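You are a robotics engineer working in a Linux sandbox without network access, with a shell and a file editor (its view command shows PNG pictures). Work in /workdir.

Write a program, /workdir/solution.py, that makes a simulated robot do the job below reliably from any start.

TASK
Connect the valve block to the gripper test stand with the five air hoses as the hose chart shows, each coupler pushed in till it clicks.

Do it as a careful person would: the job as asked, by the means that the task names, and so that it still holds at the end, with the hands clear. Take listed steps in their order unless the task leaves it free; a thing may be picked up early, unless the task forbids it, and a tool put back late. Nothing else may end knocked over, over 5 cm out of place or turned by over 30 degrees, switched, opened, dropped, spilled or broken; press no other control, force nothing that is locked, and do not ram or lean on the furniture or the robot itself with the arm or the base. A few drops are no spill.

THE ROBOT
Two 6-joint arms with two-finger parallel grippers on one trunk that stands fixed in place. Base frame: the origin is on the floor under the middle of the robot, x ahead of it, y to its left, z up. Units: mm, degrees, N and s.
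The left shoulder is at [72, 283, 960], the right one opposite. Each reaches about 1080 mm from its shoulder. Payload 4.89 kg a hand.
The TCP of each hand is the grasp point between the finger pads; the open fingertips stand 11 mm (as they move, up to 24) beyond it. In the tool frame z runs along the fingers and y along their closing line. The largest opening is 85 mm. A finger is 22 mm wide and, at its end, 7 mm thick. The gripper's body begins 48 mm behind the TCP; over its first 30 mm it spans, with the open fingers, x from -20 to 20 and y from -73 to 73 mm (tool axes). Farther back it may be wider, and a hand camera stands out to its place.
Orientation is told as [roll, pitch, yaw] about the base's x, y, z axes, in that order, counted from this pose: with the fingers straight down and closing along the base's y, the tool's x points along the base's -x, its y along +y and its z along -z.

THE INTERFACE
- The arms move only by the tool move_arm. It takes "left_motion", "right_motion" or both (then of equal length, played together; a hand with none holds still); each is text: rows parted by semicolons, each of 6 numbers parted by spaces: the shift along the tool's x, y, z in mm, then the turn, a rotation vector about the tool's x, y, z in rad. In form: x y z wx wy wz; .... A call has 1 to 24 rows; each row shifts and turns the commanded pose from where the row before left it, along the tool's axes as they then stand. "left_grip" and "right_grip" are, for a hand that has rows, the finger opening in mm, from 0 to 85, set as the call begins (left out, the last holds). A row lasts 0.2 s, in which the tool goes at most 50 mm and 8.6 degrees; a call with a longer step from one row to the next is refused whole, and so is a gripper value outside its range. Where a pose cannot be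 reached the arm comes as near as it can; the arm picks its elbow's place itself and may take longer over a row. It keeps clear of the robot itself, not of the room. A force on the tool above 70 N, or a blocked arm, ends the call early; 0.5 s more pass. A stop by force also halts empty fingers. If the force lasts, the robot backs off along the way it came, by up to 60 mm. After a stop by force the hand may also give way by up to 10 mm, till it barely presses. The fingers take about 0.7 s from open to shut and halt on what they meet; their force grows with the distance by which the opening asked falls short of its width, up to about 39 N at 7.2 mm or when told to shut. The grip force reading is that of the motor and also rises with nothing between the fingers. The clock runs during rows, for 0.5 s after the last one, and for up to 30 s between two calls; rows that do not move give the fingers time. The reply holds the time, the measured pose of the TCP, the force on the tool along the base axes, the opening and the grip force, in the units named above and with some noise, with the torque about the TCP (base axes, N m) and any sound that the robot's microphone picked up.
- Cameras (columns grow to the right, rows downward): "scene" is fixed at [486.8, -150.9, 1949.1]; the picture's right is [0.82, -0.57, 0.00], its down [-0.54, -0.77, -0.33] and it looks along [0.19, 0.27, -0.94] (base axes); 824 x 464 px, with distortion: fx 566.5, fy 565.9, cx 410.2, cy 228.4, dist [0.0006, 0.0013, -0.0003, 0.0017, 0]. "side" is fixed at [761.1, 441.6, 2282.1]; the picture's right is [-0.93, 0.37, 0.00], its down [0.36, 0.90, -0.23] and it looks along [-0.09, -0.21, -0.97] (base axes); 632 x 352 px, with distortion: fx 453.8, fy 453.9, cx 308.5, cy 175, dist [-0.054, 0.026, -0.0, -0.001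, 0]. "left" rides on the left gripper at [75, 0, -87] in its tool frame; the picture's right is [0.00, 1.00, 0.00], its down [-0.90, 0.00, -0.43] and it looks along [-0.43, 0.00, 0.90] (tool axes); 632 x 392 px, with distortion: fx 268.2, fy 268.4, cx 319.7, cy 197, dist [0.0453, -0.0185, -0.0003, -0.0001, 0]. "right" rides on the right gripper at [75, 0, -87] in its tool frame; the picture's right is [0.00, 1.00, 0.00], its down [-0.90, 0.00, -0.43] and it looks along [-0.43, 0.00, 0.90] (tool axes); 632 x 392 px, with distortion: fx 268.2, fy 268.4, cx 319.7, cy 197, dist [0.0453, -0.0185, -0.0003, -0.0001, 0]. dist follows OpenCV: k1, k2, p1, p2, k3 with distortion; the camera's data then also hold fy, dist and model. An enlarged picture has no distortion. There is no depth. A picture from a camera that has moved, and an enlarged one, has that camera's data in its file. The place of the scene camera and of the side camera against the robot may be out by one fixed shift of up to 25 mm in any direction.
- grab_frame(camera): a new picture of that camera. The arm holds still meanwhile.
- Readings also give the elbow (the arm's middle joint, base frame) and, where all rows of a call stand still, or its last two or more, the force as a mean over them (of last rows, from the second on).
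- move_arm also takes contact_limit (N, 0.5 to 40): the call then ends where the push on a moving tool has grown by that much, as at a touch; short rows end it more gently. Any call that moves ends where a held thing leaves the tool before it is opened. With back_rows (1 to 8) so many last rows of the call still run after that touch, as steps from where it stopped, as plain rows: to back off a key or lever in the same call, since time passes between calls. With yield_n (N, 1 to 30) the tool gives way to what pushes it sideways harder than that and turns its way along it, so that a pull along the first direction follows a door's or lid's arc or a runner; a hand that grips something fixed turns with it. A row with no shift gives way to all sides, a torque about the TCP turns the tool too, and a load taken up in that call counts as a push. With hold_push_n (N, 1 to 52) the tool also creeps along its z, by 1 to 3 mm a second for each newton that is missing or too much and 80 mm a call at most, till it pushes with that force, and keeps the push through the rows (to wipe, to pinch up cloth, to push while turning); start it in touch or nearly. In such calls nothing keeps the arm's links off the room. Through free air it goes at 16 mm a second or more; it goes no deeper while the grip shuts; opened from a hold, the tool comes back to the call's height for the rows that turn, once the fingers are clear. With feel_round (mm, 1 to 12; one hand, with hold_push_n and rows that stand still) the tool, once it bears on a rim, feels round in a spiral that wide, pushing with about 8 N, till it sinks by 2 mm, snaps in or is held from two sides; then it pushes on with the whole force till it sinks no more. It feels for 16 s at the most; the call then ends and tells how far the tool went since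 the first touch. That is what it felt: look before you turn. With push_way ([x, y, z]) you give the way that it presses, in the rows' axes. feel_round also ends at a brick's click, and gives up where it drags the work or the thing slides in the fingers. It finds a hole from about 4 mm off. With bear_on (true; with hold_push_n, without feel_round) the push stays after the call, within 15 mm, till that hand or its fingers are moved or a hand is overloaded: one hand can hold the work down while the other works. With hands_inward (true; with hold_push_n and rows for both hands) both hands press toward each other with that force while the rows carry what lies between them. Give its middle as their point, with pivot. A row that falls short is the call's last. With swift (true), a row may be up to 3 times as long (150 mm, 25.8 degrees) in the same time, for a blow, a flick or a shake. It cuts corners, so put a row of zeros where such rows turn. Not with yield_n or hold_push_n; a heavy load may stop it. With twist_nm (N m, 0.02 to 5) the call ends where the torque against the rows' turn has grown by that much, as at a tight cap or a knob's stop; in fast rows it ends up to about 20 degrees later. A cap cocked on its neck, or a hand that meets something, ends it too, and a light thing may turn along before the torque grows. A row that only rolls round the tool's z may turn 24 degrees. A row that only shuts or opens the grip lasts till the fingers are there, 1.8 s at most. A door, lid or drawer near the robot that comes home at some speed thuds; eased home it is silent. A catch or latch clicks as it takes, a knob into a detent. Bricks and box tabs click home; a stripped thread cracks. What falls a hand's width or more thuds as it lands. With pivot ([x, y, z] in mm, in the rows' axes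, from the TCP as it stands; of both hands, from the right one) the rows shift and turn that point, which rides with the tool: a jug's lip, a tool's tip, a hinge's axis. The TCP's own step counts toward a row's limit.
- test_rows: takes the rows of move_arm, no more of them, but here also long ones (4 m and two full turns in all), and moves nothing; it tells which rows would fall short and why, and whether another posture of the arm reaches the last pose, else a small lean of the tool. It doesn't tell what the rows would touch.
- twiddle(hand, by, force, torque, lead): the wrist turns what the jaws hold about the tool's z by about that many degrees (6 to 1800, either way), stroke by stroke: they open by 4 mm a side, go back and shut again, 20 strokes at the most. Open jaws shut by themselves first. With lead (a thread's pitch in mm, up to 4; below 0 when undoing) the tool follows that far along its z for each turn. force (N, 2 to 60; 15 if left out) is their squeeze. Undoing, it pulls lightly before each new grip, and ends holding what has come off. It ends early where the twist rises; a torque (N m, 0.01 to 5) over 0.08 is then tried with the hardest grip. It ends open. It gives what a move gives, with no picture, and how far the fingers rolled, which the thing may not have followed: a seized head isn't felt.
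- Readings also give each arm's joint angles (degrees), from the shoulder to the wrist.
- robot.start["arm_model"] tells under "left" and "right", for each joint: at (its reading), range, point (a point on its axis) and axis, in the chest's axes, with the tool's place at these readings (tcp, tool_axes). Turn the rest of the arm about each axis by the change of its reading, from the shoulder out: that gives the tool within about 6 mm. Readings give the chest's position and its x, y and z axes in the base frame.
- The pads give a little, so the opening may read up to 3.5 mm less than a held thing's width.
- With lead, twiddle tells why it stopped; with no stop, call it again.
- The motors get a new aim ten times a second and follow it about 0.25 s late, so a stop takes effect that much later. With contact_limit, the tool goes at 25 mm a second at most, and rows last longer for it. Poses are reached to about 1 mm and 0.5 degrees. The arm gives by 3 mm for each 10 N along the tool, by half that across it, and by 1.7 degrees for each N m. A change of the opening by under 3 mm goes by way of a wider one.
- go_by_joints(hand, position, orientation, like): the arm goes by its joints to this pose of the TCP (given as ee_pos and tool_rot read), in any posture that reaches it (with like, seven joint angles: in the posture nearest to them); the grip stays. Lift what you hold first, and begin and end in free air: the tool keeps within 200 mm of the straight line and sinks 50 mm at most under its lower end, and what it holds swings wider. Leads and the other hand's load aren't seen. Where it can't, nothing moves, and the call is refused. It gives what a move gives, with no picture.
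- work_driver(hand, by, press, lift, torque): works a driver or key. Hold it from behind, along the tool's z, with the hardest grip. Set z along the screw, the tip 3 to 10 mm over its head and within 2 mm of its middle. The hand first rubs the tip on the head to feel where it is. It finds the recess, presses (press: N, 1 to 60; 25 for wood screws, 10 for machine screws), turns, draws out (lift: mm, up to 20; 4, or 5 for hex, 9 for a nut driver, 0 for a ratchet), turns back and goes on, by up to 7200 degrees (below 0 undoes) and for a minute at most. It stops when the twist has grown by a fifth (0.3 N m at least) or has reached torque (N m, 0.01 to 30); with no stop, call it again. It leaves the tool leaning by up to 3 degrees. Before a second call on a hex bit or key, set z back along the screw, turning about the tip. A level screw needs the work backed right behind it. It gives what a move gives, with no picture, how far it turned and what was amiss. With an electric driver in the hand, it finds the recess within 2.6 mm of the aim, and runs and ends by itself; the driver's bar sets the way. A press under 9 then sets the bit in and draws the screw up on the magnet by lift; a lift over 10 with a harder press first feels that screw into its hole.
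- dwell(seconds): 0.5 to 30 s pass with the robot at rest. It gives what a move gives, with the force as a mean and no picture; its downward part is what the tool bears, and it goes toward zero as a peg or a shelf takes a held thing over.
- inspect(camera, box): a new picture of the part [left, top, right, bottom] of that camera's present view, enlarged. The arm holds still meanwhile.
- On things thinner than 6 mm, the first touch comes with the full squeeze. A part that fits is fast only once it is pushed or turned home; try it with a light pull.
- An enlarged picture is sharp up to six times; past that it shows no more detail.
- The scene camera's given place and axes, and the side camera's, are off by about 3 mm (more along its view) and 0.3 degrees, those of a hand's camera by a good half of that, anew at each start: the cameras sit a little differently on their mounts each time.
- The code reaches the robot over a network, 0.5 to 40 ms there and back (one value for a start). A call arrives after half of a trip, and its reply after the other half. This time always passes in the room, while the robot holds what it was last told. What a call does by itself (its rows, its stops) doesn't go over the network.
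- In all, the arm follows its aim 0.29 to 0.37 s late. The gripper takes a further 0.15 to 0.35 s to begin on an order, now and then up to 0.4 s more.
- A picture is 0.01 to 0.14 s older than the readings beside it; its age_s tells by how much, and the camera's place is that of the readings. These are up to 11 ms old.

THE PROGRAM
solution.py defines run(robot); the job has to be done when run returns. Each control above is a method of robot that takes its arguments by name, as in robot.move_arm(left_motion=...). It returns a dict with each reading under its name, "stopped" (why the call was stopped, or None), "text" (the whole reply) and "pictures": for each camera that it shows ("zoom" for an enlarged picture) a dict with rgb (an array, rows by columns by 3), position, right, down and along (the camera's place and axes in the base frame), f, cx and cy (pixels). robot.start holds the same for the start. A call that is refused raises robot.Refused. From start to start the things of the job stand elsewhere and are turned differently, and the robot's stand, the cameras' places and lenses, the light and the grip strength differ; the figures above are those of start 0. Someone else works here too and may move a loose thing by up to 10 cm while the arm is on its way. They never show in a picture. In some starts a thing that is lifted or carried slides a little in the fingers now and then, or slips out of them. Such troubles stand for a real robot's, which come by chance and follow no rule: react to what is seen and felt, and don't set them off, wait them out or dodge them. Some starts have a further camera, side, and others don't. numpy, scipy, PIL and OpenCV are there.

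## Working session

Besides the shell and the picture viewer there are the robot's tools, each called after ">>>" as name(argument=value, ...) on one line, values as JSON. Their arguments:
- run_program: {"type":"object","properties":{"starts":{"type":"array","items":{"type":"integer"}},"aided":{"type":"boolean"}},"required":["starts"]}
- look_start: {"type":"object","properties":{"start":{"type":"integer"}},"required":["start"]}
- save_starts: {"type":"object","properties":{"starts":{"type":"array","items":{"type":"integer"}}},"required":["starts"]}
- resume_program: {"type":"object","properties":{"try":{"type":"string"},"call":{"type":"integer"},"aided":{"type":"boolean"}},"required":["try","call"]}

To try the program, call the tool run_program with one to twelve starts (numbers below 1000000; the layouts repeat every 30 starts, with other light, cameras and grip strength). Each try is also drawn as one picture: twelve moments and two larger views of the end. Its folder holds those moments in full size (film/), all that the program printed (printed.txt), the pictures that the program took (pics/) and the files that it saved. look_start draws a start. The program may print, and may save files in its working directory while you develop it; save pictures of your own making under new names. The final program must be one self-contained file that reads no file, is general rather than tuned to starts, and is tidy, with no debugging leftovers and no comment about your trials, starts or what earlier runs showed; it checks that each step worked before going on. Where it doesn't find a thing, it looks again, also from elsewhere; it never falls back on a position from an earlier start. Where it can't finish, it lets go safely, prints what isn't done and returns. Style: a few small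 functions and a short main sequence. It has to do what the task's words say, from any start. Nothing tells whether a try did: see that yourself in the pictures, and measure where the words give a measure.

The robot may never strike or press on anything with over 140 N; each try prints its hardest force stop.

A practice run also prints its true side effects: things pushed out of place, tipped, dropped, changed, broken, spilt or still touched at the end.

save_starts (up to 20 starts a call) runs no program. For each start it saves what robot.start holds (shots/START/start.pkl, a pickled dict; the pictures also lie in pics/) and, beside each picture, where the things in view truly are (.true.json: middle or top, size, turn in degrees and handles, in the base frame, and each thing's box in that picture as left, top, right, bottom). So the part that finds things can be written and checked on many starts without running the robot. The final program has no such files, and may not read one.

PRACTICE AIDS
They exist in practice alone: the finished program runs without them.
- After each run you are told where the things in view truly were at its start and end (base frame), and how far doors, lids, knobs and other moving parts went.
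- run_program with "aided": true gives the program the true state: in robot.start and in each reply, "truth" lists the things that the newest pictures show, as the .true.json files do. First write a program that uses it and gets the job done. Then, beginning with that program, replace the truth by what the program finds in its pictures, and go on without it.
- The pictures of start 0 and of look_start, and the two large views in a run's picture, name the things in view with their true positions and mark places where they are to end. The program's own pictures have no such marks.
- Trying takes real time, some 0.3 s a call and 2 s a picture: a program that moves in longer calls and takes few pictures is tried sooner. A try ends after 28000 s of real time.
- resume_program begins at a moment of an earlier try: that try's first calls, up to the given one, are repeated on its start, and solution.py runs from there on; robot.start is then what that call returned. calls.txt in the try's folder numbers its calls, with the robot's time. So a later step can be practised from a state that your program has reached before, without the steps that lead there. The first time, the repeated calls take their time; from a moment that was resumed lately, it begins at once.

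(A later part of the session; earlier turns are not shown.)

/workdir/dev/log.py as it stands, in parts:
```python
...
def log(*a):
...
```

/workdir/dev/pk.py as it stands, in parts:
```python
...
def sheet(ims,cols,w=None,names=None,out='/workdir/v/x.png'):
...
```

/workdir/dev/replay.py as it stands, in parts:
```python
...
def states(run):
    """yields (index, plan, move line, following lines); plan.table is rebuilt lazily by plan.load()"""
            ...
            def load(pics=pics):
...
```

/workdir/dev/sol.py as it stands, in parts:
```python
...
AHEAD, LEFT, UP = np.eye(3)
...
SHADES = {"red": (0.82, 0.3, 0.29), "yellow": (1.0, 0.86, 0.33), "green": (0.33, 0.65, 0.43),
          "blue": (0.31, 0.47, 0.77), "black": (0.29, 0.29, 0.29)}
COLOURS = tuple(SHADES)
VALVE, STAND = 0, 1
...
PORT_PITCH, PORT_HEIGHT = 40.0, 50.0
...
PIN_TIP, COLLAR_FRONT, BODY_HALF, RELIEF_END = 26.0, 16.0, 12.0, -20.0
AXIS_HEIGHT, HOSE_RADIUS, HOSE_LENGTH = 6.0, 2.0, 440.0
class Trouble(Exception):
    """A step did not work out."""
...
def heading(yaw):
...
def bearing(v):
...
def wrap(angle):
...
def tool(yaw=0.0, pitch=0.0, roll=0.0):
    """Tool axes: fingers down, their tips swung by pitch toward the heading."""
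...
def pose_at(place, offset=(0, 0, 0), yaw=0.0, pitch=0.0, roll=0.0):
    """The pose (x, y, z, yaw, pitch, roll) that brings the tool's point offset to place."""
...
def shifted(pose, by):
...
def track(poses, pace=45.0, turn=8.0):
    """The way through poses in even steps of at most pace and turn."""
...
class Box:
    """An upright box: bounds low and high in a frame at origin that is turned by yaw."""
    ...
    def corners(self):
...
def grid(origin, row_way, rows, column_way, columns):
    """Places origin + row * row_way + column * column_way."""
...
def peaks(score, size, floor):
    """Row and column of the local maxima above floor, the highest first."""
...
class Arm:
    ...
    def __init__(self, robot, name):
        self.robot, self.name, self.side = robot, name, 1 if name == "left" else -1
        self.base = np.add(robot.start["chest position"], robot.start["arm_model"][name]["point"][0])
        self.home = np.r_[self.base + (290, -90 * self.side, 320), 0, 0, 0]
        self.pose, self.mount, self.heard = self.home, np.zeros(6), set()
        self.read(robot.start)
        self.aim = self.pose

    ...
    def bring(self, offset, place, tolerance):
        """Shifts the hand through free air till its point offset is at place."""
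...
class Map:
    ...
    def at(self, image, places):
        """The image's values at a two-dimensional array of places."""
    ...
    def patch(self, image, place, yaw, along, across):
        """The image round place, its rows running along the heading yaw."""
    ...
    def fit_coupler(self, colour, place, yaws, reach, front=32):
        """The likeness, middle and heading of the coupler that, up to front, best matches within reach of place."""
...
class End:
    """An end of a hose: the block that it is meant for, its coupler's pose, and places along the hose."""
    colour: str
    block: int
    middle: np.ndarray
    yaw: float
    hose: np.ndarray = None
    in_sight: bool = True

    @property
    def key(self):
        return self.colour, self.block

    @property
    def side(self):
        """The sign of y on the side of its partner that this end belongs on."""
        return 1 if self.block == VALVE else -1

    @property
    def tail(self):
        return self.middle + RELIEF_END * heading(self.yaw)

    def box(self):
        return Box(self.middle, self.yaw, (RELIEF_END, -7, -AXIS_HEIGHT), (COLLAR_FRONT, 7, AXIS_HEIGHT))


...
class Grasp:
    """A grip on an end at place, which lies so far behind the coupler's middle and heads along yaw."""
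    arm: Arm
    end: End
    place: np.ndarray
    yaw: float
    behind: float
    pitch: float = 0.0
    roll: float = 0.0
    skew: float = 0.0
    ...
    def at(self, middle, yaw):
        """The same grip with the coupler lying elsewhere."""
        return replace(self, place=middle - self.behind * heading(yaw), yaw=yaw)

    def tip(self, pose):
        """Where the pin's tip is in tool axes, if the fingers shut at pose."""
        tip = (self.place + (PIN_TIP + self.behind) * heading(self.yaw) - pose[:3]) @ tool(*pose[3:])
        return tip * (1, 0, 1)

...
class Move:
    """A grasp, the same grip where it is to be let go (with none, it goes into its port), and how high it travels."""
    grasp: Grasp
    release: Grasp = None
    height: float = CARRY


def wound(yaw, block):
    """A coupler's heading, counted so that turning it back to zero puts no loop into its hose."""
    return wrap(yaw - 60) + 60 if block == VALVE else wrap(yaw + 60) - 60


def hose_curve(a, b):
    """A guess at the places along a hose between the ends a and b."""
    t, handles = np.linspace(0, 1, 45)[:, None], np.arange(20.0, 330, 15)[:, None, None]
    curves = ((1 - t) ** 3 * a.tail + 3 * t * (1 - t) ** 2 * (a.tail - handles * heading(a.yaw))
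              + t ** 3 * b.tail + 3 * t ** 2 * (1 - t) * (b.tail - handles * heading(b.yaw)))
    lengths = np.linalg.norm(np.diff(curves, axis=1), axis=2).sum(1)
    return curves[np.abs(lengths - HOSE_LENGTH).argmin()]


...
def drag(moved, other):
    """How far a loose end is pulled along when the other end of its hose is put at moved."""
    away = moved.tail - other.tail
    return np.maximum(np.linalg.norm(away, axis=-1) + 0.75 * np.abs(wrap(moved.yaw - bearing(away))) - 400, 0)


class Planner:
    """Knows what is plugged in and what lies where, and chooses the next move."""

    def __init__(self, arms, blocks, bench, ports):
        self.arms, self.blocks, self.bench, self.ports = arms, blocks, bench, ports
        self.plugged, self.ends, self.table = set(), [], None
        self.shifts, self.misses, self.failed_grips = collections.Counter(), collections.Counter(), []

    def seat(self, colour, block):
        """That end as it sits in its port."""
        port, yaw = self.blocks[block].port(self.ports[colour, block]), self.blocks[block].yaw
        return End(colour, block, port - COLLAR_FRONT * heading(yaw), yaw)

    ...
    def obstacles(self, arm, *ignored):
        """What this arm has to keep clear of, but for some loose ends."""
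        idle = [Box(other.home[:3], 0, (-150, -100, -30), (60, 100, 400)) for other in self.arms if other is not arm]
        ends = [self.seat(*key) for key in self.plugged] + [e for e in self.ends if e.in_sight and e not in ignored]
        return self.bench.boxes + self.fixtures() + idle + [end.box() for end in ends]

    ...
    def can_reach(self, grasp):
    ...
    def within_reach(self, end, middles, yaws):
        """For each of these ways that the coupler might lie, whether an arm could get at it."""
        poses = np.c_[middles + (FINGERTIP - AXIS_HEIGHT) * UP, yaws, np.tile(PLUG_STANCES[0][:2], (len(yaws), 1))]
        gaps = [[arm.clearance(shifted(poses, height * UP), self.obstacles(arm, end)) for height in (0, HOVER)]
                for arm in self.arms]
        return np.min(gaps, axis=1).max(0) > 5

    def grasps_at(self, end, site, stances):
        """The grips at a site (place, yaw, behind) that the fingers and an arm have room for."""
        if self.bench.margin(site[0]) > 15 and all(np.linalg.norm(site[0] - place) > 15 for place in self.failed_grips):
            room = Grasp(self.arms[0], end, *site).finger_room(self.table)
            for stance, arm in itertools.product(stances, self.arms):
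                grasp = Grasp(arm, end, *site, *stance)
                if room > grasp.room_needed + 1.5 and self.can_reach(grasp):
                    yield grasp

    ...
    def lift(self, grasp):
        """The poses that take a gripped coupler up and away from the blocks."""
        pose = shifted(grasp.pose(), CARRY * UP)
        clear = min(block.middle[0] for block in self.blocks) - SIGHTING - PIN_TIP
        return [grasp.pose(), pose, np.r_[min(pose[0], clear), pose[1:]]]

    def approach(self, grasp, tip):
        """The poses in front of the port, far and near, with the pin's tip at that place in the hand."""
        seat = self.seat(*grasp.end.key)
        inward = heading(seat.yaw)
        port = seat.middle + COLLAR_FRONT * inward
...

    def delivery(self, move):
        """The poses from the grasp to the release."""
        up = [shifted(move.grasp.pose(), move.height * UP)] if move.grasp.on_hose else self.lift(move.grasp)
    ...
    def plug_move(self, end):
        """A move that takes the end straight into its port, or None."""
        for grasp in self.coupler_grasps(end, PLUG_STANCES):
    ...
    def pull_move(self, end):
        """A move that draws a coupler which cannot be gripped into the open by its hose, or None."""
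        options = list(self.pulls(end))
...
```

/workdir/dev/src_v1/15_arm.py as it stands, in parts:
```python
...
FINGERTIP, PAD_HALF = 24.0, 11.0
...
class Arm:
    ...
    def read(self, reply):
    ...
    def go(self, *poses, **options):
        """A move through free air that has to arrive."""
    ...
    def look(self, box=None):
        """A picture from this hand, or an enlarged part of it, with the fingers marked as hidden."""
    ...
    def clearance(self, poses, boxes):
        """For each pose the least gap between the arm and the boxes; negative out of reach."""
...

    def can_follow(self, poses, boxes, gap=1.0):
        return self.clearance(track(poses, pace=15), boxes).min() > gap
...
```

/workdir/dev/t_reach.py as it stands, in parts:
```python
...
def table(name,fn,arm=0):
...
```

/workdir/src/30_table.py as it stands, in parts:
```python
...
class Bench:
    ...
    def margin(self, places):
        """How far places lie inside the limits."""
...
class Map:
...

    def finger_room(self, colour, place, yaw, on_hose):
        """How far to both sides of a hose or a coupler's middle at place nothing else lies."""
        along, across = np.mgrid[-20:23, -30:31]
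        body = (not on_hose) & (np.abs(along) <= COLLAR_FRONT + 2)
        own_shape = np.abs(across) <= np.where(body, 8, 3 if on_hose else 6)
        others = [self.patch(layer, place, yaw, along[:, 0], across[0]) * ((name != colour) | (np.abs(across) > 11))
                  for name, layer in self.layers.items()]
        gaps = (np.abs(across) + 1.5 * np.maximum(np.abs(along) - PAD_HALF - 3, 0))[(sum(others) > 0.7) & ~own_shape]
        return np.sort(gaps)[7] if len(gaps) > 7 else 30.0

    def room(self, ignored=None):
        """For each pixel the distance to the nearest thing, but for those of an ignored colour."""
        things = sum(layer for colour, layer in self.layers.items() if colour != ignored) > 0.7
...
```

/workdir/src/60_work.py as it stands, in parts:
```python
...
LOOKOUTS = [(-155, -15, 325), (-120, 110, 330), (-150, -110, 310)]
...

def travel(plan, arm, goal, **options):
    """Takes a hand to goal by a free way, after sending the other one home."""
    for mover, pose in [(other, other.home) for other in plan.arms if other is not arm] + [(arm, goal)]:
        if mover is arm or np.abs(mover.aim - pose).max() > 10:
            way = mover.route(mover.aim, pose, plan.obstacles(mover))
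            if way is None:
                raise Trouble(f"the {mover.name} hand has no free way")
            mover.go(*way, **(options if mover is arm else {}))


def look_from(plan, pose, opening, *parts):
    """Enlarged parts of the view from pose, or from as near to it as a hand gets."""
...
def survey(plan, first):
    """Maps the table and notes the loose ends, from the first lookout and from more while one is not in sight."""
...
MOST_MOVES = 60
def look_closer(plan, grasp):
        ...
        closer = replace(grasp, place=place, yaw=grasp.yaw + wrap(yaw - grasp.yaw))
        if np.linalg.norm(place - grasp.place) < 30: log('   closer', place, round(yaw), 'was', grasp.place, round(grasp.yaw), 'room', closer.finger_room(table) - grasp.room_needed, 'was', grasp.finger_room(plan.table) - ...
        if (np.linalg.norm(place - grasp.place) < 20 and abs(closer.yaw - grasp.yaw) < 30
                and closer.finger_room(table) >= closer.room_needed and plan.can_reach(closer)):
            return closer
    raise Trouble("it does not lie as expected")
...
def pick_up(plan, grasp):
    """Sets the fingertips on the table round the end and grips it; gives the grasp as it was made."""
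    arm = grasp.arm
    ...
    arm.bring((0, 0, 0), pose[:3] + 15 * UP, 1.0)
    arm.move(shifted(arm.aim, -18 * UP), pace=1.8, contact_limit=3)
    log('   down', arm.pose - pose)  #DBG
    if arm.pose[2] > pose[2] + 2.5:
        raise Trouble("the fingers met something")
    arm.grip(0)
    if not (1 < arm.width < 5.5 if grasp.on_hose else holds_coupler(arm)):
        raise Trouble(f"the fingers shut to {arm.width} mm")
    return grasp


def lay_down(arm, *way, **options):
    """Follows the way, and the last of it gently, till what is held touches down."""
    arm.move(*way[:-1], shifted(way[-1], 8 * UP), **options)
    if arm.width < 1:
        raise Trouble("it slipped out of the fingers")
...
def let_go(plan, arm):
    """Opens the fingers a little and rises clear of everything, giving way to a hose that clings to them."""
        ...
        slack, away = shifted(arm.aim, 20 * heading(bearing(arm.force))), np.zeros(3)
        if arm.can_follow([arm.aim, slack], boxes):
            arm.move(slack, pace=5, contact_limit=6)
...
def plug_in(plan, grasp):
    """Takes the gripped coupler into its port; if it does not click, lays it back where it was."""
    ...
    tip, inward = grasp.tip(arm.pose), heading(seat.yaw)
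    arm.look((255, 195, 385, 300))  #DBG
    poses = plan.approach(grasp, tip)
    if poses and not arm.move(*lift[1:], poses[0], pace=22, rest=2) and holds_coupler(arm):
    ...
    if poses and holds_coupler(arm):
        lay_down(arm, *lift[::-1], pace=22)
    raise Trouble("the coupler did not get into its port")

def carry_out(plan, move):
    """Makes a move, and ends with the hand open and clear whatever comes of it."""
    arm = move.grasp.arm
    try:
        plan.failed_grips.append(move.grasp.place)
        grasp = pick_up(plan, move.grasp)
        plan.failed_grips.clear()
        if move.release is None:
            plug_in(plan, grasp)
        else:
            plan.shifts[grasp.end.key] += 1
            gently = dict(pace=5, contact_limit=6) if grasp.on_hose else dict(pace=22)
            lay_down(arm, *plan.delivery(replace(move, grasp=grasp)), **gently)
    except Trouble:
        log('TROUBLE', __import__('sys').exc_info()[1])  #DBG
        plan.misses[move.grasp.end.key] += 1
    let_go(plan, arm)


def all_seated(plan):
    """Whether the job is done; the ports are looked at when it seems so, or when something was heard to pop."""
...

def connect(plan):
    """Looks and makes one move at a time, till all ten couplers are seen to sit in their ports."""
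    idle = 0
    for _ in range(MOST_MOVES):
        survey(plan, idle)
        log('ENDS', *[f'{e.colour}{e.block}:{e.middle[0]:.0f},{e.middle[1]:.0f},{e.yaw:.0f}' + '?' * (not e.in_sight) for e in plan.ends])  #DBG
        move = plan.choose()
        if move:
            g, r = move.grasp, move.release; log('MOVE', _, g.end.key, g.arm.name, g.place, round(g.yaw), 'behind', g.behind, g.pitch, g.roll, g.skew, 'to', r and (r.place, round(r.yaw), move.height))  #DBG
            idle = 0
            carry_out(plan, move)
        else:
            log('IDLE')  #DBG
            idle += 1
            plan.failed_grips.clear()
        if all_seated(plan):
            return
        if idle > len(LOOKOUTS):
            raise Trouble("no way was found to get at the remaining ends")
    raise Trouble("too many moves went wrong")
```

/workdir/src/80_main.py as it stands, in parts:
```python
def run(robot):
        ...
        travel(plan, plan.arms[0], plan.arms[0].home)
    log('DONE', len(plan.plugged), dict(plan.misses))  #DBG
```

View /workdir/runs/019_start46/film.png

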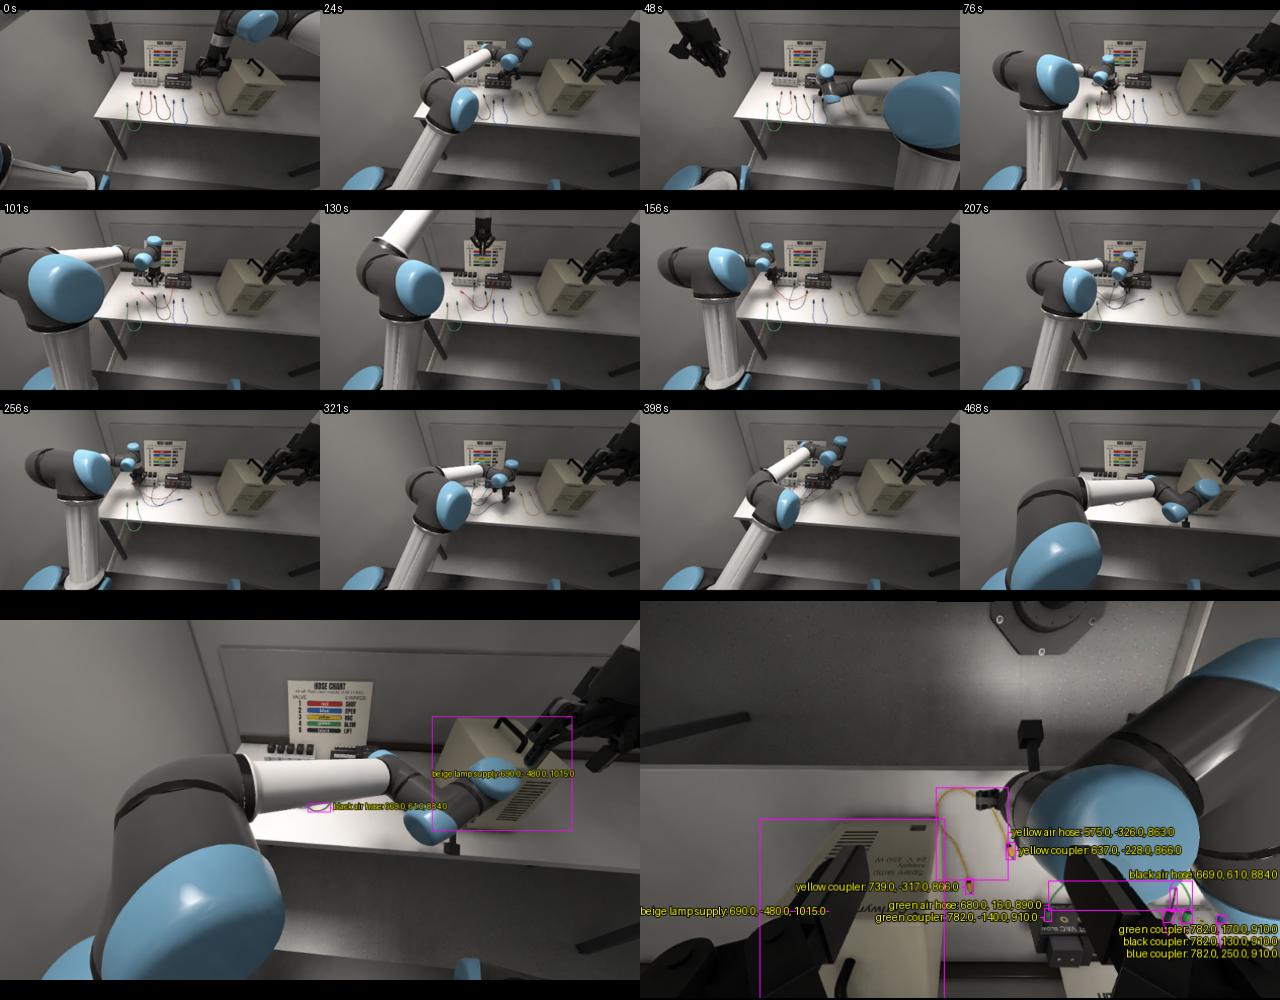

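```bash
cd /workdir && grep -n "?" runs/019_*/log.txt | grep ENDS | cut -c1-220 | awk 'NR<=14'; cat > /tmp/t.py <<'EOF'
import sys; sys.path.insert(0,'dev')
from replay import *
ims=[]
for run,kk,col,p in [('019_start40',17,'green',(685,238)),('019_start55',3,'black',(815,140)),('019_start52',6,'blue',(795,18))]:
  for k,plan,line,rest in states(run):
    if k==kk:
        plan.load(); t=plan.table; p=np.r_[p,t.origin[2]]
        bulk=cv2.GaussianBlur(t.layers[col],(0,0),4); print('bulk',[(t.places[r,c][:2],round(bulk[r,c],2)) for r,c in peaks(bulk,15,.4)[:5]])
        f=t.fit_coupler(col,p,range(-180,180,5),12); print(f)
        solid=t.layers[col]*(1-t.shades.min(2)); print('solid',t.patch(solid,f[1],f[2],np.arange(-9.,10),np.arange(-4.,5)).mean())
        a=np.arange(50,-50,-.25); ims.append(t.at(t.shades,grid(p,AHEAD,a,LEFT,a))*215)
        lab=np.full(t.shades.shape,255,np.float32)
        for c in COLOURS: lab+=t.layers[c][...,None]*(np.array(SHADES[c],np.float32)**2*255-255)
        ims.append(t.at(lab,grid(p,AHEAD,a,LEFT,a))); break
pk.sheet(ims,6,300)
EOF
python /tmp/t.py
```

```text
runs/019_start40/log.txt:442:ENDS green0:638,179,56? blue1:589,38,-33
runs/019_start40/log.txt:456:ENDS green0:640,182,57? blue1:590,38,-33
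runs/019_start40/log.txt:469:ENDS green0:641,183,57? blue1:589,39,-36
runs/019_start40/log.txt:486:ENDS green0:638,179,56? blue1:589,38,-33
runs/019_start40/log.txt:500:ENDS green0:641,182,57? blue1:589,38,-35
runs/019_start40/log.txt:513:ENDS green0:642,183,56? blue1:590,38,-36
runs/019_start40/log.txt:530:ENDS green0:638,179,57? blue1:589,38,-33
runs/019_start40/log.txt:544:ENDS green0:641,182,57? blue1:590,38,-33
runs/019_start40/log.txt:557:ENDS green0:642,183,55? blue1:590,38,-37
runs/019_start40/log.txt:574:ENDS green0:638,179,56? blue1:589,38,-33
runs/019_start40/log.txt:588:ENDS green0:640,182,57? blue1:589,38,-34
runs/019_start40/log.txt:601:ENDS green0:642,183,56? blue1:590,38,-36
runs/019_start40/log.txt:618:ENDS green0:638,179,56? blue1:590,38,-33
runs/019_start40/log.txt:632:ENDS green0:640,182,57? blue1:589,38,-34
bulk [(array([690.3, 239.6]), np.float32(0.53)), (array([612.3, 115.6]), np.float32(0.49)), (array([626.3,  13.6]), np.float32(0.45))]
(np.float32(0.74201095), array([684.5, 235.8, 866.4]), 50)
solid 0.30318996
bulk [(array([835.9, 148.4]), np.float32(0.79)), (array([826.9, 426.4]), np.float32(0.51)), (array([838.9, 497.4]), np.float32(0.51)), (array([773.9, 177.4]), np.float32(0.48)), (array([692.9, 175.4]), np.float32(0.43))]
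(np.float32(0.49977645), array([830.4, 147.2, 866.1]), 160)
solid 0.3726329
bulk [(array([784.7,  19.2]), np.float32(0.94)), (array([716.7, -14.8]), np.float32(0.45)), (array([728.7,  -8.8]), np.float32(0.45)), (array([691.7, -29.8]), np.float32(0.44)), (array([704.7, -22.8]), np.float32(0.44))]
(np.float32(0.7350392), array([783.4,  21.1, 865.9]), -10)
solid 0.65492105
```

View /workdir/v/x.png

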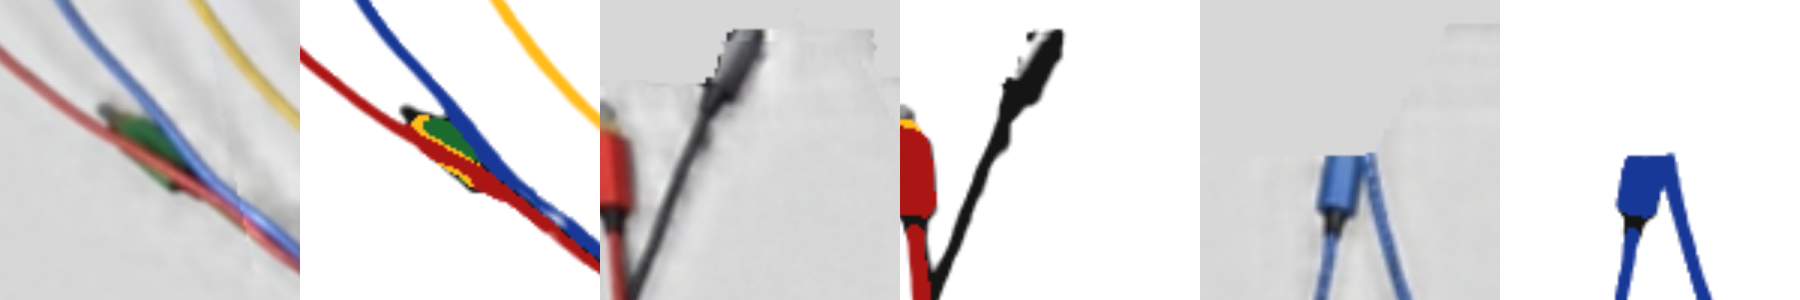

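```bash
cd /workdir && cp -r src /tmp/src_019 && python - <<'EOF'
import re
def sub(f,a,b):
    s=open(f).read(); assert s.count(a)==1,(f,a,s.count(a)); open(f,'w').write(s.replace(a,b))
f='src/15_arm.py'
sub(f,"self.base + (290, -90 * self.side, 320)","self.base + (290, -100, 320)")
s=open(f).read(); i=s.index("    def can_follow(")
s=s[:i]+'''    def least_gap(self, poses, boxes):
        return self.clearance(track(poses, pace=15), boxes).min()

    def nearest(self, pose, boxes):
        """The pose, drawn back toward the robot as far as it takes to be free and well within reach."""
        poses = np.array([shifted(pose, back * np.array([-1, 0, -0.3])) for back in range(0, 150, 5)])
        return poses[np.minimum(self.clearance(poses, boxes), 10).argmax()]

    def travel(self, goal, boxes, **options):
        """Goes to goal by the first free way through the air: straight, or drawn back on the way."""
        back = [np.r_[self.home[0] + 100, pose[1], self.home[2] - 70, pose[3:]] for pose in (self.aim, goal)]
        ways = [[goal], [back[0], goal], [back[1], goal], [*back, goal], [self.home, goal]]
        enough = min(self.clearance(np.array([self.aim, goal]), boxes).min() - 2, 15)
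        gaps = [min(self.least_gap([self.aim, *way], boxes), enough) for way in ways]
        if max(gaps) < min(enough, 0) - 3:
            raise Trouble(f"the {self.name} hand has no free way")
        self.go(*ways[np.argmax(gaps)], **options)


'''
open(f,'w').write(s)

f='src/30_table.py'
s=open(f).read(); i=s.index("    def finger_room("); j=s.index("    def room(")
s=s[:i]+'''    def finger_room(self, colour, place, yaw, on_hose):
        """How far to both sides of a hose or a coupler's middle at place nothing else lies; zero if it is crossed."""
        along, across = np.mgrid[-20:23, -30:31]
        layers = {name: self.patch(layer, place, yaw, along[:, 0], across[0]) for name, layer in self.layers.items()}
        others = sum(layer * ((name != colour) | (np.abs(across) > 11)) for name, layer in layers.items()) > 0.7
        if not on_hose and others[(np.abs(along) < 10) & (np.abs(across) < 5)].sum() > 12:
            return 0.0
        own_shape = np.abs(across) <= (3 if on_hose else np.where(np.abs(along) <= COLLAR_FRONT + 2, 8, 6))
        gaps = (np.abs(across) + 1.5 * np.maximum(np.abs(along) - PAD_HALF - 3, 0))[others & ~own_shape]
        return np.sort(gaps)[7] if len(gaps) > 7 else 30.0

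'''+s[j:]
open(f,'w').write(s)
EOF
cat > src/50_plan.py <<'EOF'
# ---------------------------------------------------------------- planning

OPENING, HOSE_OPENING, GRIP_BEHIND, FINGER_THICKNESS = 20.0, 14.0, 2.0, 7.0
HOVER, CARRY, SIGHTING, FINGER_WAY = 120.0, 64.0, 55.0, 18.0
# How the hand may stand to what it grips, the handiest first: pitch, roll, skew, and how far the fingertips
# stay over the table.  Raised fingertips take a coupler without the hoses that lie next to it.
FLIPS = (0, 180, -180)
PLUG_STANCES = [(pitch, roll, 0, 0) for roll in (0, 5, -5) for pitch in (6, 14)]
UPRIGHT_STANCES = list(itertools.product((0, 10, -10, 20, 30), [0], FLIPS, [0]))
SHIFT_STANCES = (UPRIGHT_STANCES + list(itertools.product((0, 14, -14), (9, -9), FLIPS, [0]))
                 + list(itertools.product((0, 7, -7), [0], FLIPS, [3.8])))
HOSE_STANCES = UPRIGHT_STANCES + [(pitch, 0, flip + skew, 0) for pitch in (20, 30, 40)
                                  for skew in (25, -25, 45, -45) for flip in FLIPS]


@dataclass(eq=False)
class End:
    """An end of a hose: the block that it is meant for, its coupler's pose, and places along the hose."""
    colour: str
    block: int
    middle: np.ndarray
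    yaw: float
    hose: np.ndarray = None
    in_sight: bool = True

    @property
    def key(self):
        return self.colour, self.block

    @property
    def side(self):
        """The sign of y on the side of its partner that this end belongs on."""
        return 1 if self.block == VALVE else -1

    @property
    def tail(self):
        return self.middle + RELIEF_END * heading(self.yaw)

    def box(self):
        return Box(self.middle, self.yaw, (RELIEF_END, -7, -AXIS_HEIGHT), (COLLAR_FRONT, 7, AXIS_HEIGHT))


@dataclass
class Grasp:
    """A grip on an end at place, which lies so far behind the coupler's middle and heads along yaw."""
    arm: Arm
    end: End
    place: np.ndarray
    yaw: float
    behind: float
    pitch: float = 0.0
    roll: float = 0.0
    skew: float = 0.0
    raised: float = 0.0

    @property
    def on_hose(self):
        return self.behind > BODY_HALF

    @property
    def slant(self):
        return abs(np.sin(np.radians(self.skew)))

    @property
    def opening(self):
        return HOSE_OPENING + 25 * self.slant if self.on_hose else OPENING

    @property
    def room_needed(self):
        return 2.0 if self.raised else self.opening / 2 + FINGER_THICKNESS + PAD_HALF * self.slant

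    def room(self, table):
        middle = self.place if self.on_hose else self.place + self.behind * heading(self.yaw)
        return table.finger_room(self.end.colour, middle, self.yaw, self.on_hose)

    def pose(self):
        """The hand's pose for this grip; a hose is gripped with the fingertips' lowest corners."""
        upward = tool(0, self.pitch, self.roll)[2]
        height, corner = (HOSE_RADIUS, (PAD_HALF - 2) * np.sign(self.pitch)) if self.on_hose else (AXIS_HEIGHT, 0)
        lowest = np.abs(upward) @ (PAD_HALF, self.opening / 2 + FINGER_THICKNESS, FINGERTIP)
        offset = (corner, 0, (height - self.raised - lowest - upward[0] * corner) / upward[2])
        return pose_at(self.place + (height - AXIS_HEIGHT) * UP, offset, self.yaw + self.skew, self.pitch, self.roll)

    def at(self, middle, yaw):
        """The same grip with the coupler lying elsewhere."""
        return replace(self, place=middle - self.behind * heading(yaw), yaw=yaw)

    def tip(self, pose):
        """Where the pin's tip is in tool axes, if the fingers shut at pose."""
        tip = (self.place + (PIN_TIP + self.behind) * heading(self.yaw) - pose[:3]) @ tool(*pose[3:])
        return tip * (1, 0, 1)

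    def is_like(self, other):
        return self.raised == other.raised and np.linalg.norm(self.place - other.place) < 15


@dataclass
class Move:
    """A grasp, the same grip where it is to be let go (with none, it goes into its port), and how high it travels."""
    grasp: Grasp
    release: Grasp = None
    height: float = CARRY


def wound(yaw, block):
    """A coupler's heading, counted so that turning it back to zero puts no loop into its hose."""
    return wrap(yaw - 60) + 60 if block == VALVE else wrap(yaw + 60) - 60


def hose_curve(a, b):
    """A guess at the places along a hose between the ends a and b."""
    t, handles = np.linspace(0, 1, 45)[:, None], np.arange(20.0, 330, 15)[:, None, None]
    curves = ((1 - t) ** 3 * a.tail + 3 * t * (1 - t) ** 2 * (a.tail - handles * heading(a.yaw))
              + t ** 3 * b.tail + 3 * t ** 2 * (1 - t) * (b.tail - handles * heading(b.yaw)))
    lengths = np.linalg.norm(np.diff(curves, axis=1), axis=2).sum(1)
    return curves[np.abs(lengths - HOSE_LENGTH).argmin()]


def apart(a, b):
    """The distance between places as seen from above."""
    return np.linalg.norm((a - b)[..., :2], axis=-1)


def gap_to(curve, places):
    return apart(places[..., None, :], curve).min(-1, initial=1000)


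def drag(moved, other):
    """How far a loose end is pulled along when the other end of its hose is put at moved."""
    bend = np.abs(wrap(moved.yaw - bearing(moved.tail - other.tail)))
    return np.maximum(apart(moved.tail, other.tail) + 0.75 * bend - 400, 0)


def first(things):
    return next(filter(None, things), None)


class Planner:
    """Knows what is plugged in and what lies where, and chooses the next move."""

    def __init__(self, arms, blocks, bench, ports):
        self.arms, self.blocks, self.bench, self.ports = arms, blocks, bench, ports
        self.plugged, self.ends, self.table, self.order = set(), [], None, ()
        self.shifted, self.pulled, self.failed = collections.Counter(), collections.Counter(), []
        self.crowding = False  # whether the fingers may push other hoses aside, as a last resort

    def seat(self, colour, block):
        """That end as it sits in its port."""
        port, yaw = self.blocks[block].port(self.ports[colour, block]), self.blocks[block].yaw
        return End(colour, block, port - COLLAR_FRONT * heading(yaw), yaw)

    def arc(self, colour):
        """Where that hose will lie once it is connected."""
        return hose_curve(self.seat(colour, VALVE), self.seat(colour, STAND))

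    def ends_of(self, colour):
        return [end for end in self.ends if end.colour == colour]

    def partner(self, end):
        return first(other for other in self.ends_of(end.colour) if other.block != end.block) or self.seat(
            end.colour, 1 - end.block)

    def covered_by(self, curve, colour):
        """The loose couplers of other hoses that a hose along curve would lie on or next to."""
        return [end for end in self.ends if end.colour != colour and gap_to(curve, end.middle) < 30]

    def fixtures(self):
        return [box for block in self.blocks for box in block.boxes()]

    def obstacles(self, arm, *ignored):
        """What this arm has to keep clear of, but for some loose ends."""
        idle = [Box(other.home[:3], 0, (-150, -100, -30), (60, 100, 400)) for other in self.arms if other is not arm]
        ends = [self.seat(*key) for key in self.plugged] + [e for e in self.ends if e.in_sight and e not in ignored]
        return self.bench.boxes + self.fixtures() + idle + [end.box() for end in ends]

    # What the arms can do

    def least_gap(self, grasp):
        """The least gap round the arm on its way down to the grasp."""
        poses = np.array([shifted(grasp.pose(), height * UP) for height in (0, 30, 60, 90, HOVER)])
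        return grasp.arm.clearance(poses, self.obstacles(grasp.arm, grasp.end)).min()

    def within_reach(self, end, middles, yaws):
        """For each of these ways that the coupler might lie, whether an arm could get at it."""
        poses = np.c_[middles + (FINGERTIP - AXIS_HEIGHT) * UP, yaws, np.tile(PLUG_STANCES[0][:2], (len(yaws), 1))]
        gaps = [[arm.clearance(shifted(poses, height * UP), self.obstacles(arm, end)) for height in (0, HOVER)]
                for arm in self.arms]
        return np.min(gaps, axis=1).max(0) > 5

    def grasps_at(self, end, site, stances):
        """The grips at a site (place, yaw, behind) that the fingers and an arm have room for."""
        room = np.inf if self.crowding else Grasp(self.arms[0], end, *site).room(self.table)
        for stance, arm in itertools.product(stances, self.arms):
            grasp = Grasp(arm, end, *site, *stance)
            if (self.bench.margin(grasp.place) > 15 and room > grasp.room_needed + 1.5
                    and not any(map(grasp.is_like, self.failed)) and self.least_gap(grasp) > 3):
                yield grasp

    def coupler_grasps(self, end, stances):
        if end.in_sight:
            yield from self.grasps_at(end, (end.middle - GRIP_BEHIND * heading(end.yaw), end.yaw, GRIP_BEHIND), stances)

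    def hose_grasps(self, end):
        hose = end.hose
        for i in range(4, min(len(hose) - 3, 50), 2):
            site = hose[i], end.yaw + wrap(bearing(hose[i - 2] - hose[i + 2]) - end.yaw), 5.0 * i - RELIEF_END
            yield from itertools.islice(self.grasps_at(end, site, HOSE_STANCES), 3)

    def lift(self, grasp):
        """The poses that take a gripped coupler up and away from the blocks."""
        pose = shifted(grasp.pose(), CARRY * UP)
        clear = min(block.middle[0] for block in self.blocks) - SIGHTING - PIN_TIP
        return [grasp.pose(), pose, np.r_[min(pose[0], clear), pose[1:]]]

    def approach(self, grasp, tip):
        """The poses in front of the port, far and near, with the pin's tip at that place in the hand."""
        seat, boxes = self.seat(*grasp.end.key), self.obstacles(grasp.arm, grasp.end)
        inward = heading(seat.yaw)
        port = seat.middle + COLLAR_FRONT * inward
        places = (port - SIGHTING * inward + (CARRY + AXIS_HEIGHT - PORT_HEIGHT) * UP, port - 5 * inward)
        ways = ([pose_at(place, tip, seat.yaw, grasp.pitch, roll) for place in places] for roll in (0, 7, -7, 14, -14))
        return first(way for way in ways if grasp.arm.least_gap([*way, shifted(way[-1], 12 * inward)], boxes) > 0)

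    def delivery(self, move):
        """The poses from the grasp to the release."""
        up = [shifted(move.grasp.pose(), move.height * UP)] if move.grasp.on_hose else self.lift(move.grasp)
        return [*up, shifted(move.release.pose(), move.height * UP), move.release.pose()]

    def can_deliver(self, move):
        arm, way = move.grasp.arm, [*self.delivery(move), shifted(move.release.pose(), HOVER * UP)]
        return arm.least_gap(way, self.obstacles(arm, *(self.ends if move.grasp.on_hose else [move.grasp.end]))) > 1

    # The three kinds of move

    def plug_move(self, end):
        """A move that takes the end straight into its port, or None."""
        for grasp in [] if self.crowding else self.coupler_grasps(end, PLUG_STANCES):
            poses = self.approach(grasp, grasp.tip(grasp.pose()))
            if poses and grasp.arm.least_gap([*self.lift(grasp), poses[0]], self.obstacles(grasp.arm, end)) > 1:
                return Move(grasp)
        return None

    def spots(self, end, avoid):
        """Free places to lay the end down at, clear of the places in avoid if possible, the best first."""
        other, seat = self.partner(end), self.seat(*end.key)
        places = np.tile(self.table.places[::15, ::15].reshape(-1, 3), (2, 1))
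        room = np.tile(self.table.room(end.colour)[::15, ::15].ravel(), 2)
        span, away = apart(places, other.middle), wound(bearing(places - other.middle), end.block)
        share = np.maximum(np.minimum(span / 370, 1), np.repeat((0.0, 1.0), len(places) // 2))
        spot = replace(end, middle=places, yaw=share * np.clip(away, -110, 110))
        cost = (0.3 * apart(places, seat.middle) + 0.15 * apart(places, end.middle) + 0.3 * np.abs(spot.yaw)
                + 6 * np.maximum(50 - room, 0) + 8 * np.maximum(50 - gap_to(avoid, places), 0) + 3 * drag(spot, other))
        free = ((room > 22) & (self.bench.margin(places) > 50) & (places[:, 0] < seat.middle[0] - 55) & (span > 60)
                & (apart(places, end.middle) > 28) & (end.side * (places - other.middle)[:, 1] > 25))
        if other.key in self.plugged:
            free &= span < 350
        else:
            other_seat = self.seat(*other.key)
            cost += 3 * np.maximum(end.side * (other_seat.middle - places)[:, 1] + 40, 0) + 2 * drag(other_seat, spot)
        free[free] = self.within_reach(end, places[free], spot.yaw[free])
        rated = []
        for i in np.flatnonzero(free)[np.argsort(cost[free])][:80]:
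            moved = replace(end, middle=places[i], yaw=spot.yaw[i])
            curve = hose_curve(moved, other)
            overhang = max(-self.bench.margin(curve).min(), 0)
            rated.append((cost[i] + 150 * len(self.covered_by(curve, end.colour)) + 2 * overhang, moved))
        return [moved for _, moved in sorted(rated, key=lambda pair: pair[0])]

    def shift_move(self, end, *keep_clear):
        """A move that lays the coupler down in the open, clear of the hoses that are to go in before it, or None."""
        grasps = list(itertools.islice(self.coupler_grasps(end, SHIFT_STANCES), 6))
        earlier = self.order[:self.order.index(end.colour)] + keep_clear
        spots = self.spots(end, np.reshape([self.arc(colour) for colour in earlier], (-1, 3))) if grasps else []
        moves = (Move(grasp, grasp.at(spot.middle, spot.yaw)) for spot in spots for grasp in grasps)
        return first(filter(self.can_deliver, moves))

    def pulls(self, end):
        """Ways to draw the end toward the robot by its hose: the cost, the move, and the coupler's pose after it.

        The fingers stay just over the table where nothing is in their way, and else go over the other hoses.
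        """
        other, room = self.partner(end), self.table.room(end.colour)
        for grasp, way, length in itertools.product(self.hose_grasps(end), range(100, 261, 20), range(45, 260, 25)):
            place = grasp.place + length * heading(way)
            yaw = grasp.yaw + wrap(bearing(end.middle - place) - grasp.yaw)
            middle, drawn = place + grasp.behind * heading(yaw), apart(place, end.middle) - grasp.behind
            slack = HOSE_LENGTH + BODY_HALF - grasp.behind - apart(place, other.tail)
            if drawn < 30 or self.bench.margin(place) < 20 or (slack < 50 and other.key in self.plugged):
                continue
            *passed, landing = self.table.at(room, np.array([[*np.linspace(grasp.place, place, 20)[2:], middle]]))[0]
            if passed[-1] > FINGER_WAY:
                low, pushed = min(passed) > FINGER_WAY, apart(grasp.place, other.tail) - apart(place, other.tail)
                cost = (0.3 * grasp.behind + 0.2 * (length + abs(yaw - grasp.yaw)) + abs(grasp.pitch) - 50 * low
                        + max(pushed, 0) - 0.5 * min(slack, 0) - 4 * min(landing, 34))
                release = replace(grasp, place=place, yaw=grasp.yaw + np.clip(yaw - grasp.yaw, -40, 40))
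                yield cost, Move(grasp, release, 8 if low else 50), middle, yaw

    def pull_move(self, end):
        """A move that draws a coupler which cannot be gripped into the open by its hose, or None."""
        options = list(self.pulls(end))
        if not options:
            return None
        costs, moves, middles, yaws = zip(*options)
        costs = costs - 120 * self.within_reach(end, np.array(middles), yaws)
        return first(filter(self.can_deliver, (moves[i] for i in np.argsort(costs))))

    # Choosing

    def make_way(self, end, *keep_clear):
        """Shifts the end, or pulls it if shifting is not possible or has been done several times."""
        kinds = [lambda: self.shift_move(end, *keep_clear), lambda: self.pull_move(end)]
        return first(kind() for kind in kinds[::-1 if self.shifted[end.key] > self.pulled[end.key] + 2 else 1])

    def strain(self, end):
        """How far plugging this end in first would drag its partner along; crossing the partner counts for more."""
        seat, other = self.seat(*end.key), self.partner(end)
        return drag(seat, other) + 1000 * (end.side * (other.middle - seat.middle)[1] > 20)

    def steps(self, colour):
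        """The moves that would bring this hose on, the most pressing first; None for one that is not possible.

        Couplers that the hose would cover are laid aside, and both its ends are got ready before one is plugged in.
        """
        for end in self.covered_by(self.arc(colour), colour):
            if self.shifted[end.key] + self.pulled[end.key] < 2:
                yield self.make_way(end, colour)
        end, *others = sorted(self.ends_of(colour), key=self.strain)
        plug = self.plug_move(end)
        if plug is None:
            yield self.make_way(end)
        elif others and self.strain(end) > 45 and self.shifted[end.key] < 2:
            yield self.shift_move(end)
        for other in others:
            if self.shifted[other.key] + self.pulled[other.key] < 4 and not self.plug_move(other):
                yield self.make_way(other)
        yield plug

    def hindrance(self, colour, later):
        """How awkward it is to connect a hose before a later one."""
        ends, later_ends, layer = self.ends_of(colour), self.ends_of(later), self.table.layers[later]
        gaps = gap_to(self.arc(colour), np.array([end.middle for end in later_ends]))
        near = np.arange(-16.0, 17)
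        beset = sum(self.table.patch(layer, end.middle, end.yaw, near, near).sum() > 20 for end in ends)
        underneath = self.table.at(layer, ends[0].hose[None]).max() > 0.5
        way = sum(apart(end.middle, self.seat(*end.key).middle) for end in ends)
        return (np.clip((42 - gaps) / 20, 0, 1).sum() + 0.6 * beset + 0.4 * underneath + 0.002 * way
                + 20 * (len(later_ends) == 1))

    def choose(self):
        """The next move, taking the hoses one at a time in the order in which they hinder each other least."""
        colours = [colour for colour in COLOURS if self.ends_of(colour)]
        costs = {pair: self.hindrance(*pair) for pair in itertools.permutations(colours, 2)}
        self.order = min(itertools.permutations(colours),
                         key=lambda order: sum(costs[pair] for pair in itertools.combinations(order, 2)))
        return first(move for colour in self.order for move in self.steps(colour))


EOF
python - <<'EOF'
def sub(f,a,b):
    s=open(f).read(); assert s.count(a)==1,(f,a,s.count(a)); open(f,'w').write(s.replace(a,b))
f='/workdir/src/60_work.py'
s=open(f).read(); i=s.index("def travel("); j=s.index("def look_from(")
s=s[:i]+'''def travel(plan, arm, goal, **options):
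    """Takes a hand to goal by a free way, after sending the other one home."""
    for other in plan.arms:
        if other is not arm and np.abs(other.aim - other.home).max() > 10:
            other.travel(other.home, plan.obstacles(other))
    arm.travel(goal, plan.obstacles(arm), **options)


'''+s[j:]
open(f,'w').write(s)
sub(f,'''        if np.linalg.norm(place - grasp.place) < 30: log('   closer', place, round(yaw), 'was', grasp.place, round(grasp.yaw), 'room', closer.finger_room(table) - grasp.room_needed, 'was', grasp.finger_room(plan.table) - grasp.room_needed, 'reach', plan.can_reach(closer))  #DBG
        if (np.linalg.norm(place - grasp.place) < 20 and abs(closer.yaw - grasp.yaw) < 30
                and closer.finger_room(table) >= closer.room_needed and plan.can_reach(closer)):
''','''        if np.linalg.norm(place - grasp.place) < 30: log('   closer', place, round(yaw), 'was', grasp.place, round(grasp.yaw), 'room', round(closer.room(table) - grasp.room_needed, 1), 'was', round(grasp.room(plan.table) - grasp.room_needed, 1), 'gap', round(plan.least_gap(closer), 1))  #DBG
        if (apart(place, grasp.place) < 20 and abs(closer.yaw - grasp.yaw) < 30 and plan.least_gap(closer) > 0
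                and (plan.crowding or closer.room(table) >= closer.room_needed)):
''')
sub(f,'''    """Sets the fingertips on the table round the end and grips it; gives the grasp as it was made."""''','''    """Lowers the fingers round the end till they touch down, and grips it; gives the grasp as it was made."""''')
sub(f,'''    arm.move(shifted(arm.aim, -18 * UP), pace=1.8, contact_limit=3)''','''    arm.move(shifted(arm.aim, -(18 + grasp.raised) * UP), pace=1.8, contact_limit=3)''')
sub(f,'''        raise Trouble("the fingers met something")
''','''        raise Trouble("the fingers met something")
    if grasp.raised:
        arm.bring((0, 0, 0), pose[:3], 0.7)
        log('   raised', arm.pose - pose)  #DBG
''')
sub(f,"if arm.can_follow([arm.aim, slack], boxes):","if arm.force @ arm.force > 4 and arm.least_gap([arm.aim, slack], boxes) > 1:")
sub(f,"    arm.look((255, 195, 385, 300))  #DBG\n    poses = plan","    poses = plan")
s=open(f).read(); i=s.index("def carry_out("); j=s.index("def all_seated(")
s=s[:i]+'''def carry_out(plan, move):
    """Makes a move and tells whether it worked; the hand ends open and clear whatever comes of it."""
    try:
        grasp = pick_up(plan, move.grasp)
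        if move.release is None:
            plug_in(plan, grasp)
        else:
            (plan.pulled if grasp.on_hose else plan.shifted)[grasp.end.key] += 1
            lay_down(grasp.arm, *plan.delivery(replace(move, grasp=grasp)))
        return True
    except Trouble:
        log('TROUBLE', __import__('sys').exc_info()[1])  #DBG
        return False
    finally:
        let_go(plan, move.grasp.arm)


'''+s[j:]
i=s.index("def connect(")
s=s[:i]+'''def connect(plan):
    """Looks and makes one move at a time, till all ten couplers are seen to sit in their ports.

    A grip that failed is not tried again as long as there are others.  When none is left from any lookout,
    all are tried once more, and then also those that have to push other hoses aside.
    """
    idle = 0
    for _ in range(MOST_MOVES):
        survey(plan, idle)
        plan.crowding = idle >= len(LOOKOUTS)
        log('ENDS', *[f'{e.colour}{e.block}:{e.middle[0]:.0f},{e.middle[1]:.0f},{e.yaw:.0f}' + '?' * (not e.in_sight) for e in plan.ends])  #DBG
        move = plan.choose()
        if move: g, r = move.grasp, move.release; log('MOVE', _, g.end.key, g.arm.name, g.place, round(g.yaw), 'behind', g.behind, g.pitch, g.roll, g.skew, 'raised', g.raised, 'to', r and (r.place, round(r.yaw), move.height), *plan.order, 'crowding' * plan.crowding)  #DBG
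        else: log('IDLE')  #DBG
        if move is None:
            idle += 1
            plan.failed.clear()
        elif carry_out(plan, move):
            idle = 0
            plan.failed.clear()
        else:
            plan.failed.append(move.grasp)
        if all_seated(plan):
            return
        if idle == 2 * len(LOOKOUTS):
            raise Trouble("no way was found to get at the remaining ends")
    raise Trouble("too many moves went wrong")


'''
open(f,'w').write(s)
sub(f,'''def lay_down(arm, *way, **options):
    """Follows the way, and the last of it gently, till what is held touches down."""
    arm.move(*way[:-1], shifted(way[-1], 8 * UP), **options)
''','''def lay_down(arm, *way):
    """Follows the way as far as no hose holds the hand back, and lowers what is held till it touches down."""
    arm.move(*way[:-1], shifted(way[-1], 8 * UP), pace=5, contact_limit=6)
''')
sub(f,"lay_down(arm, *lift[::-1], pace=22)","lay_down(arm, *lift[::-1])")
sub('/workdir/src/80_main.py',", dict(plan.misses))",")")
EOF
./mk.sh; sed -n '/^def let_go/,/^def push_home/p' src/60_work.py
```

```text
def let_go(plan, arm):
    """Opens the fingers a little and rises clear of everything, giving way to a hose that clings to them."""
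    if arm.width < OPENING - 2:
        arm.grip(OPENING if arm.width > 6 else HOSE_OPENING)
    boxes, lowest = plan.obstacles(arm, *plan.ends), plan.bench.height + FINGERTIP
    away = -8 * AHEAD * (arm.pose[2] > lowest + 30)
    for _ in range(5):
        rise = (lowest + HOVER - arm.pose[2]) * UP
        way = shifted(arm.aim, away + 0.4 * rise), arm.nearest(shifted(arm.aim, away + rise), boxes)
        if rise[2] < 20 or not arm.move(*way, pace=5, contact_limit=4):
            return
        log('   clings', arm.force)  #DBG
        slack, away = shifted(arm.aim, 20 * heading(bearing(arm.force))), np.zeros(3)
        if arm.force @ arm.force > 4 and arm.least_gap([arm.aim, slack], boxes) > 1:
            arm.move(slack, pace=5, contact_limit=6)


def push_home(arm, tip, port, inward):
```

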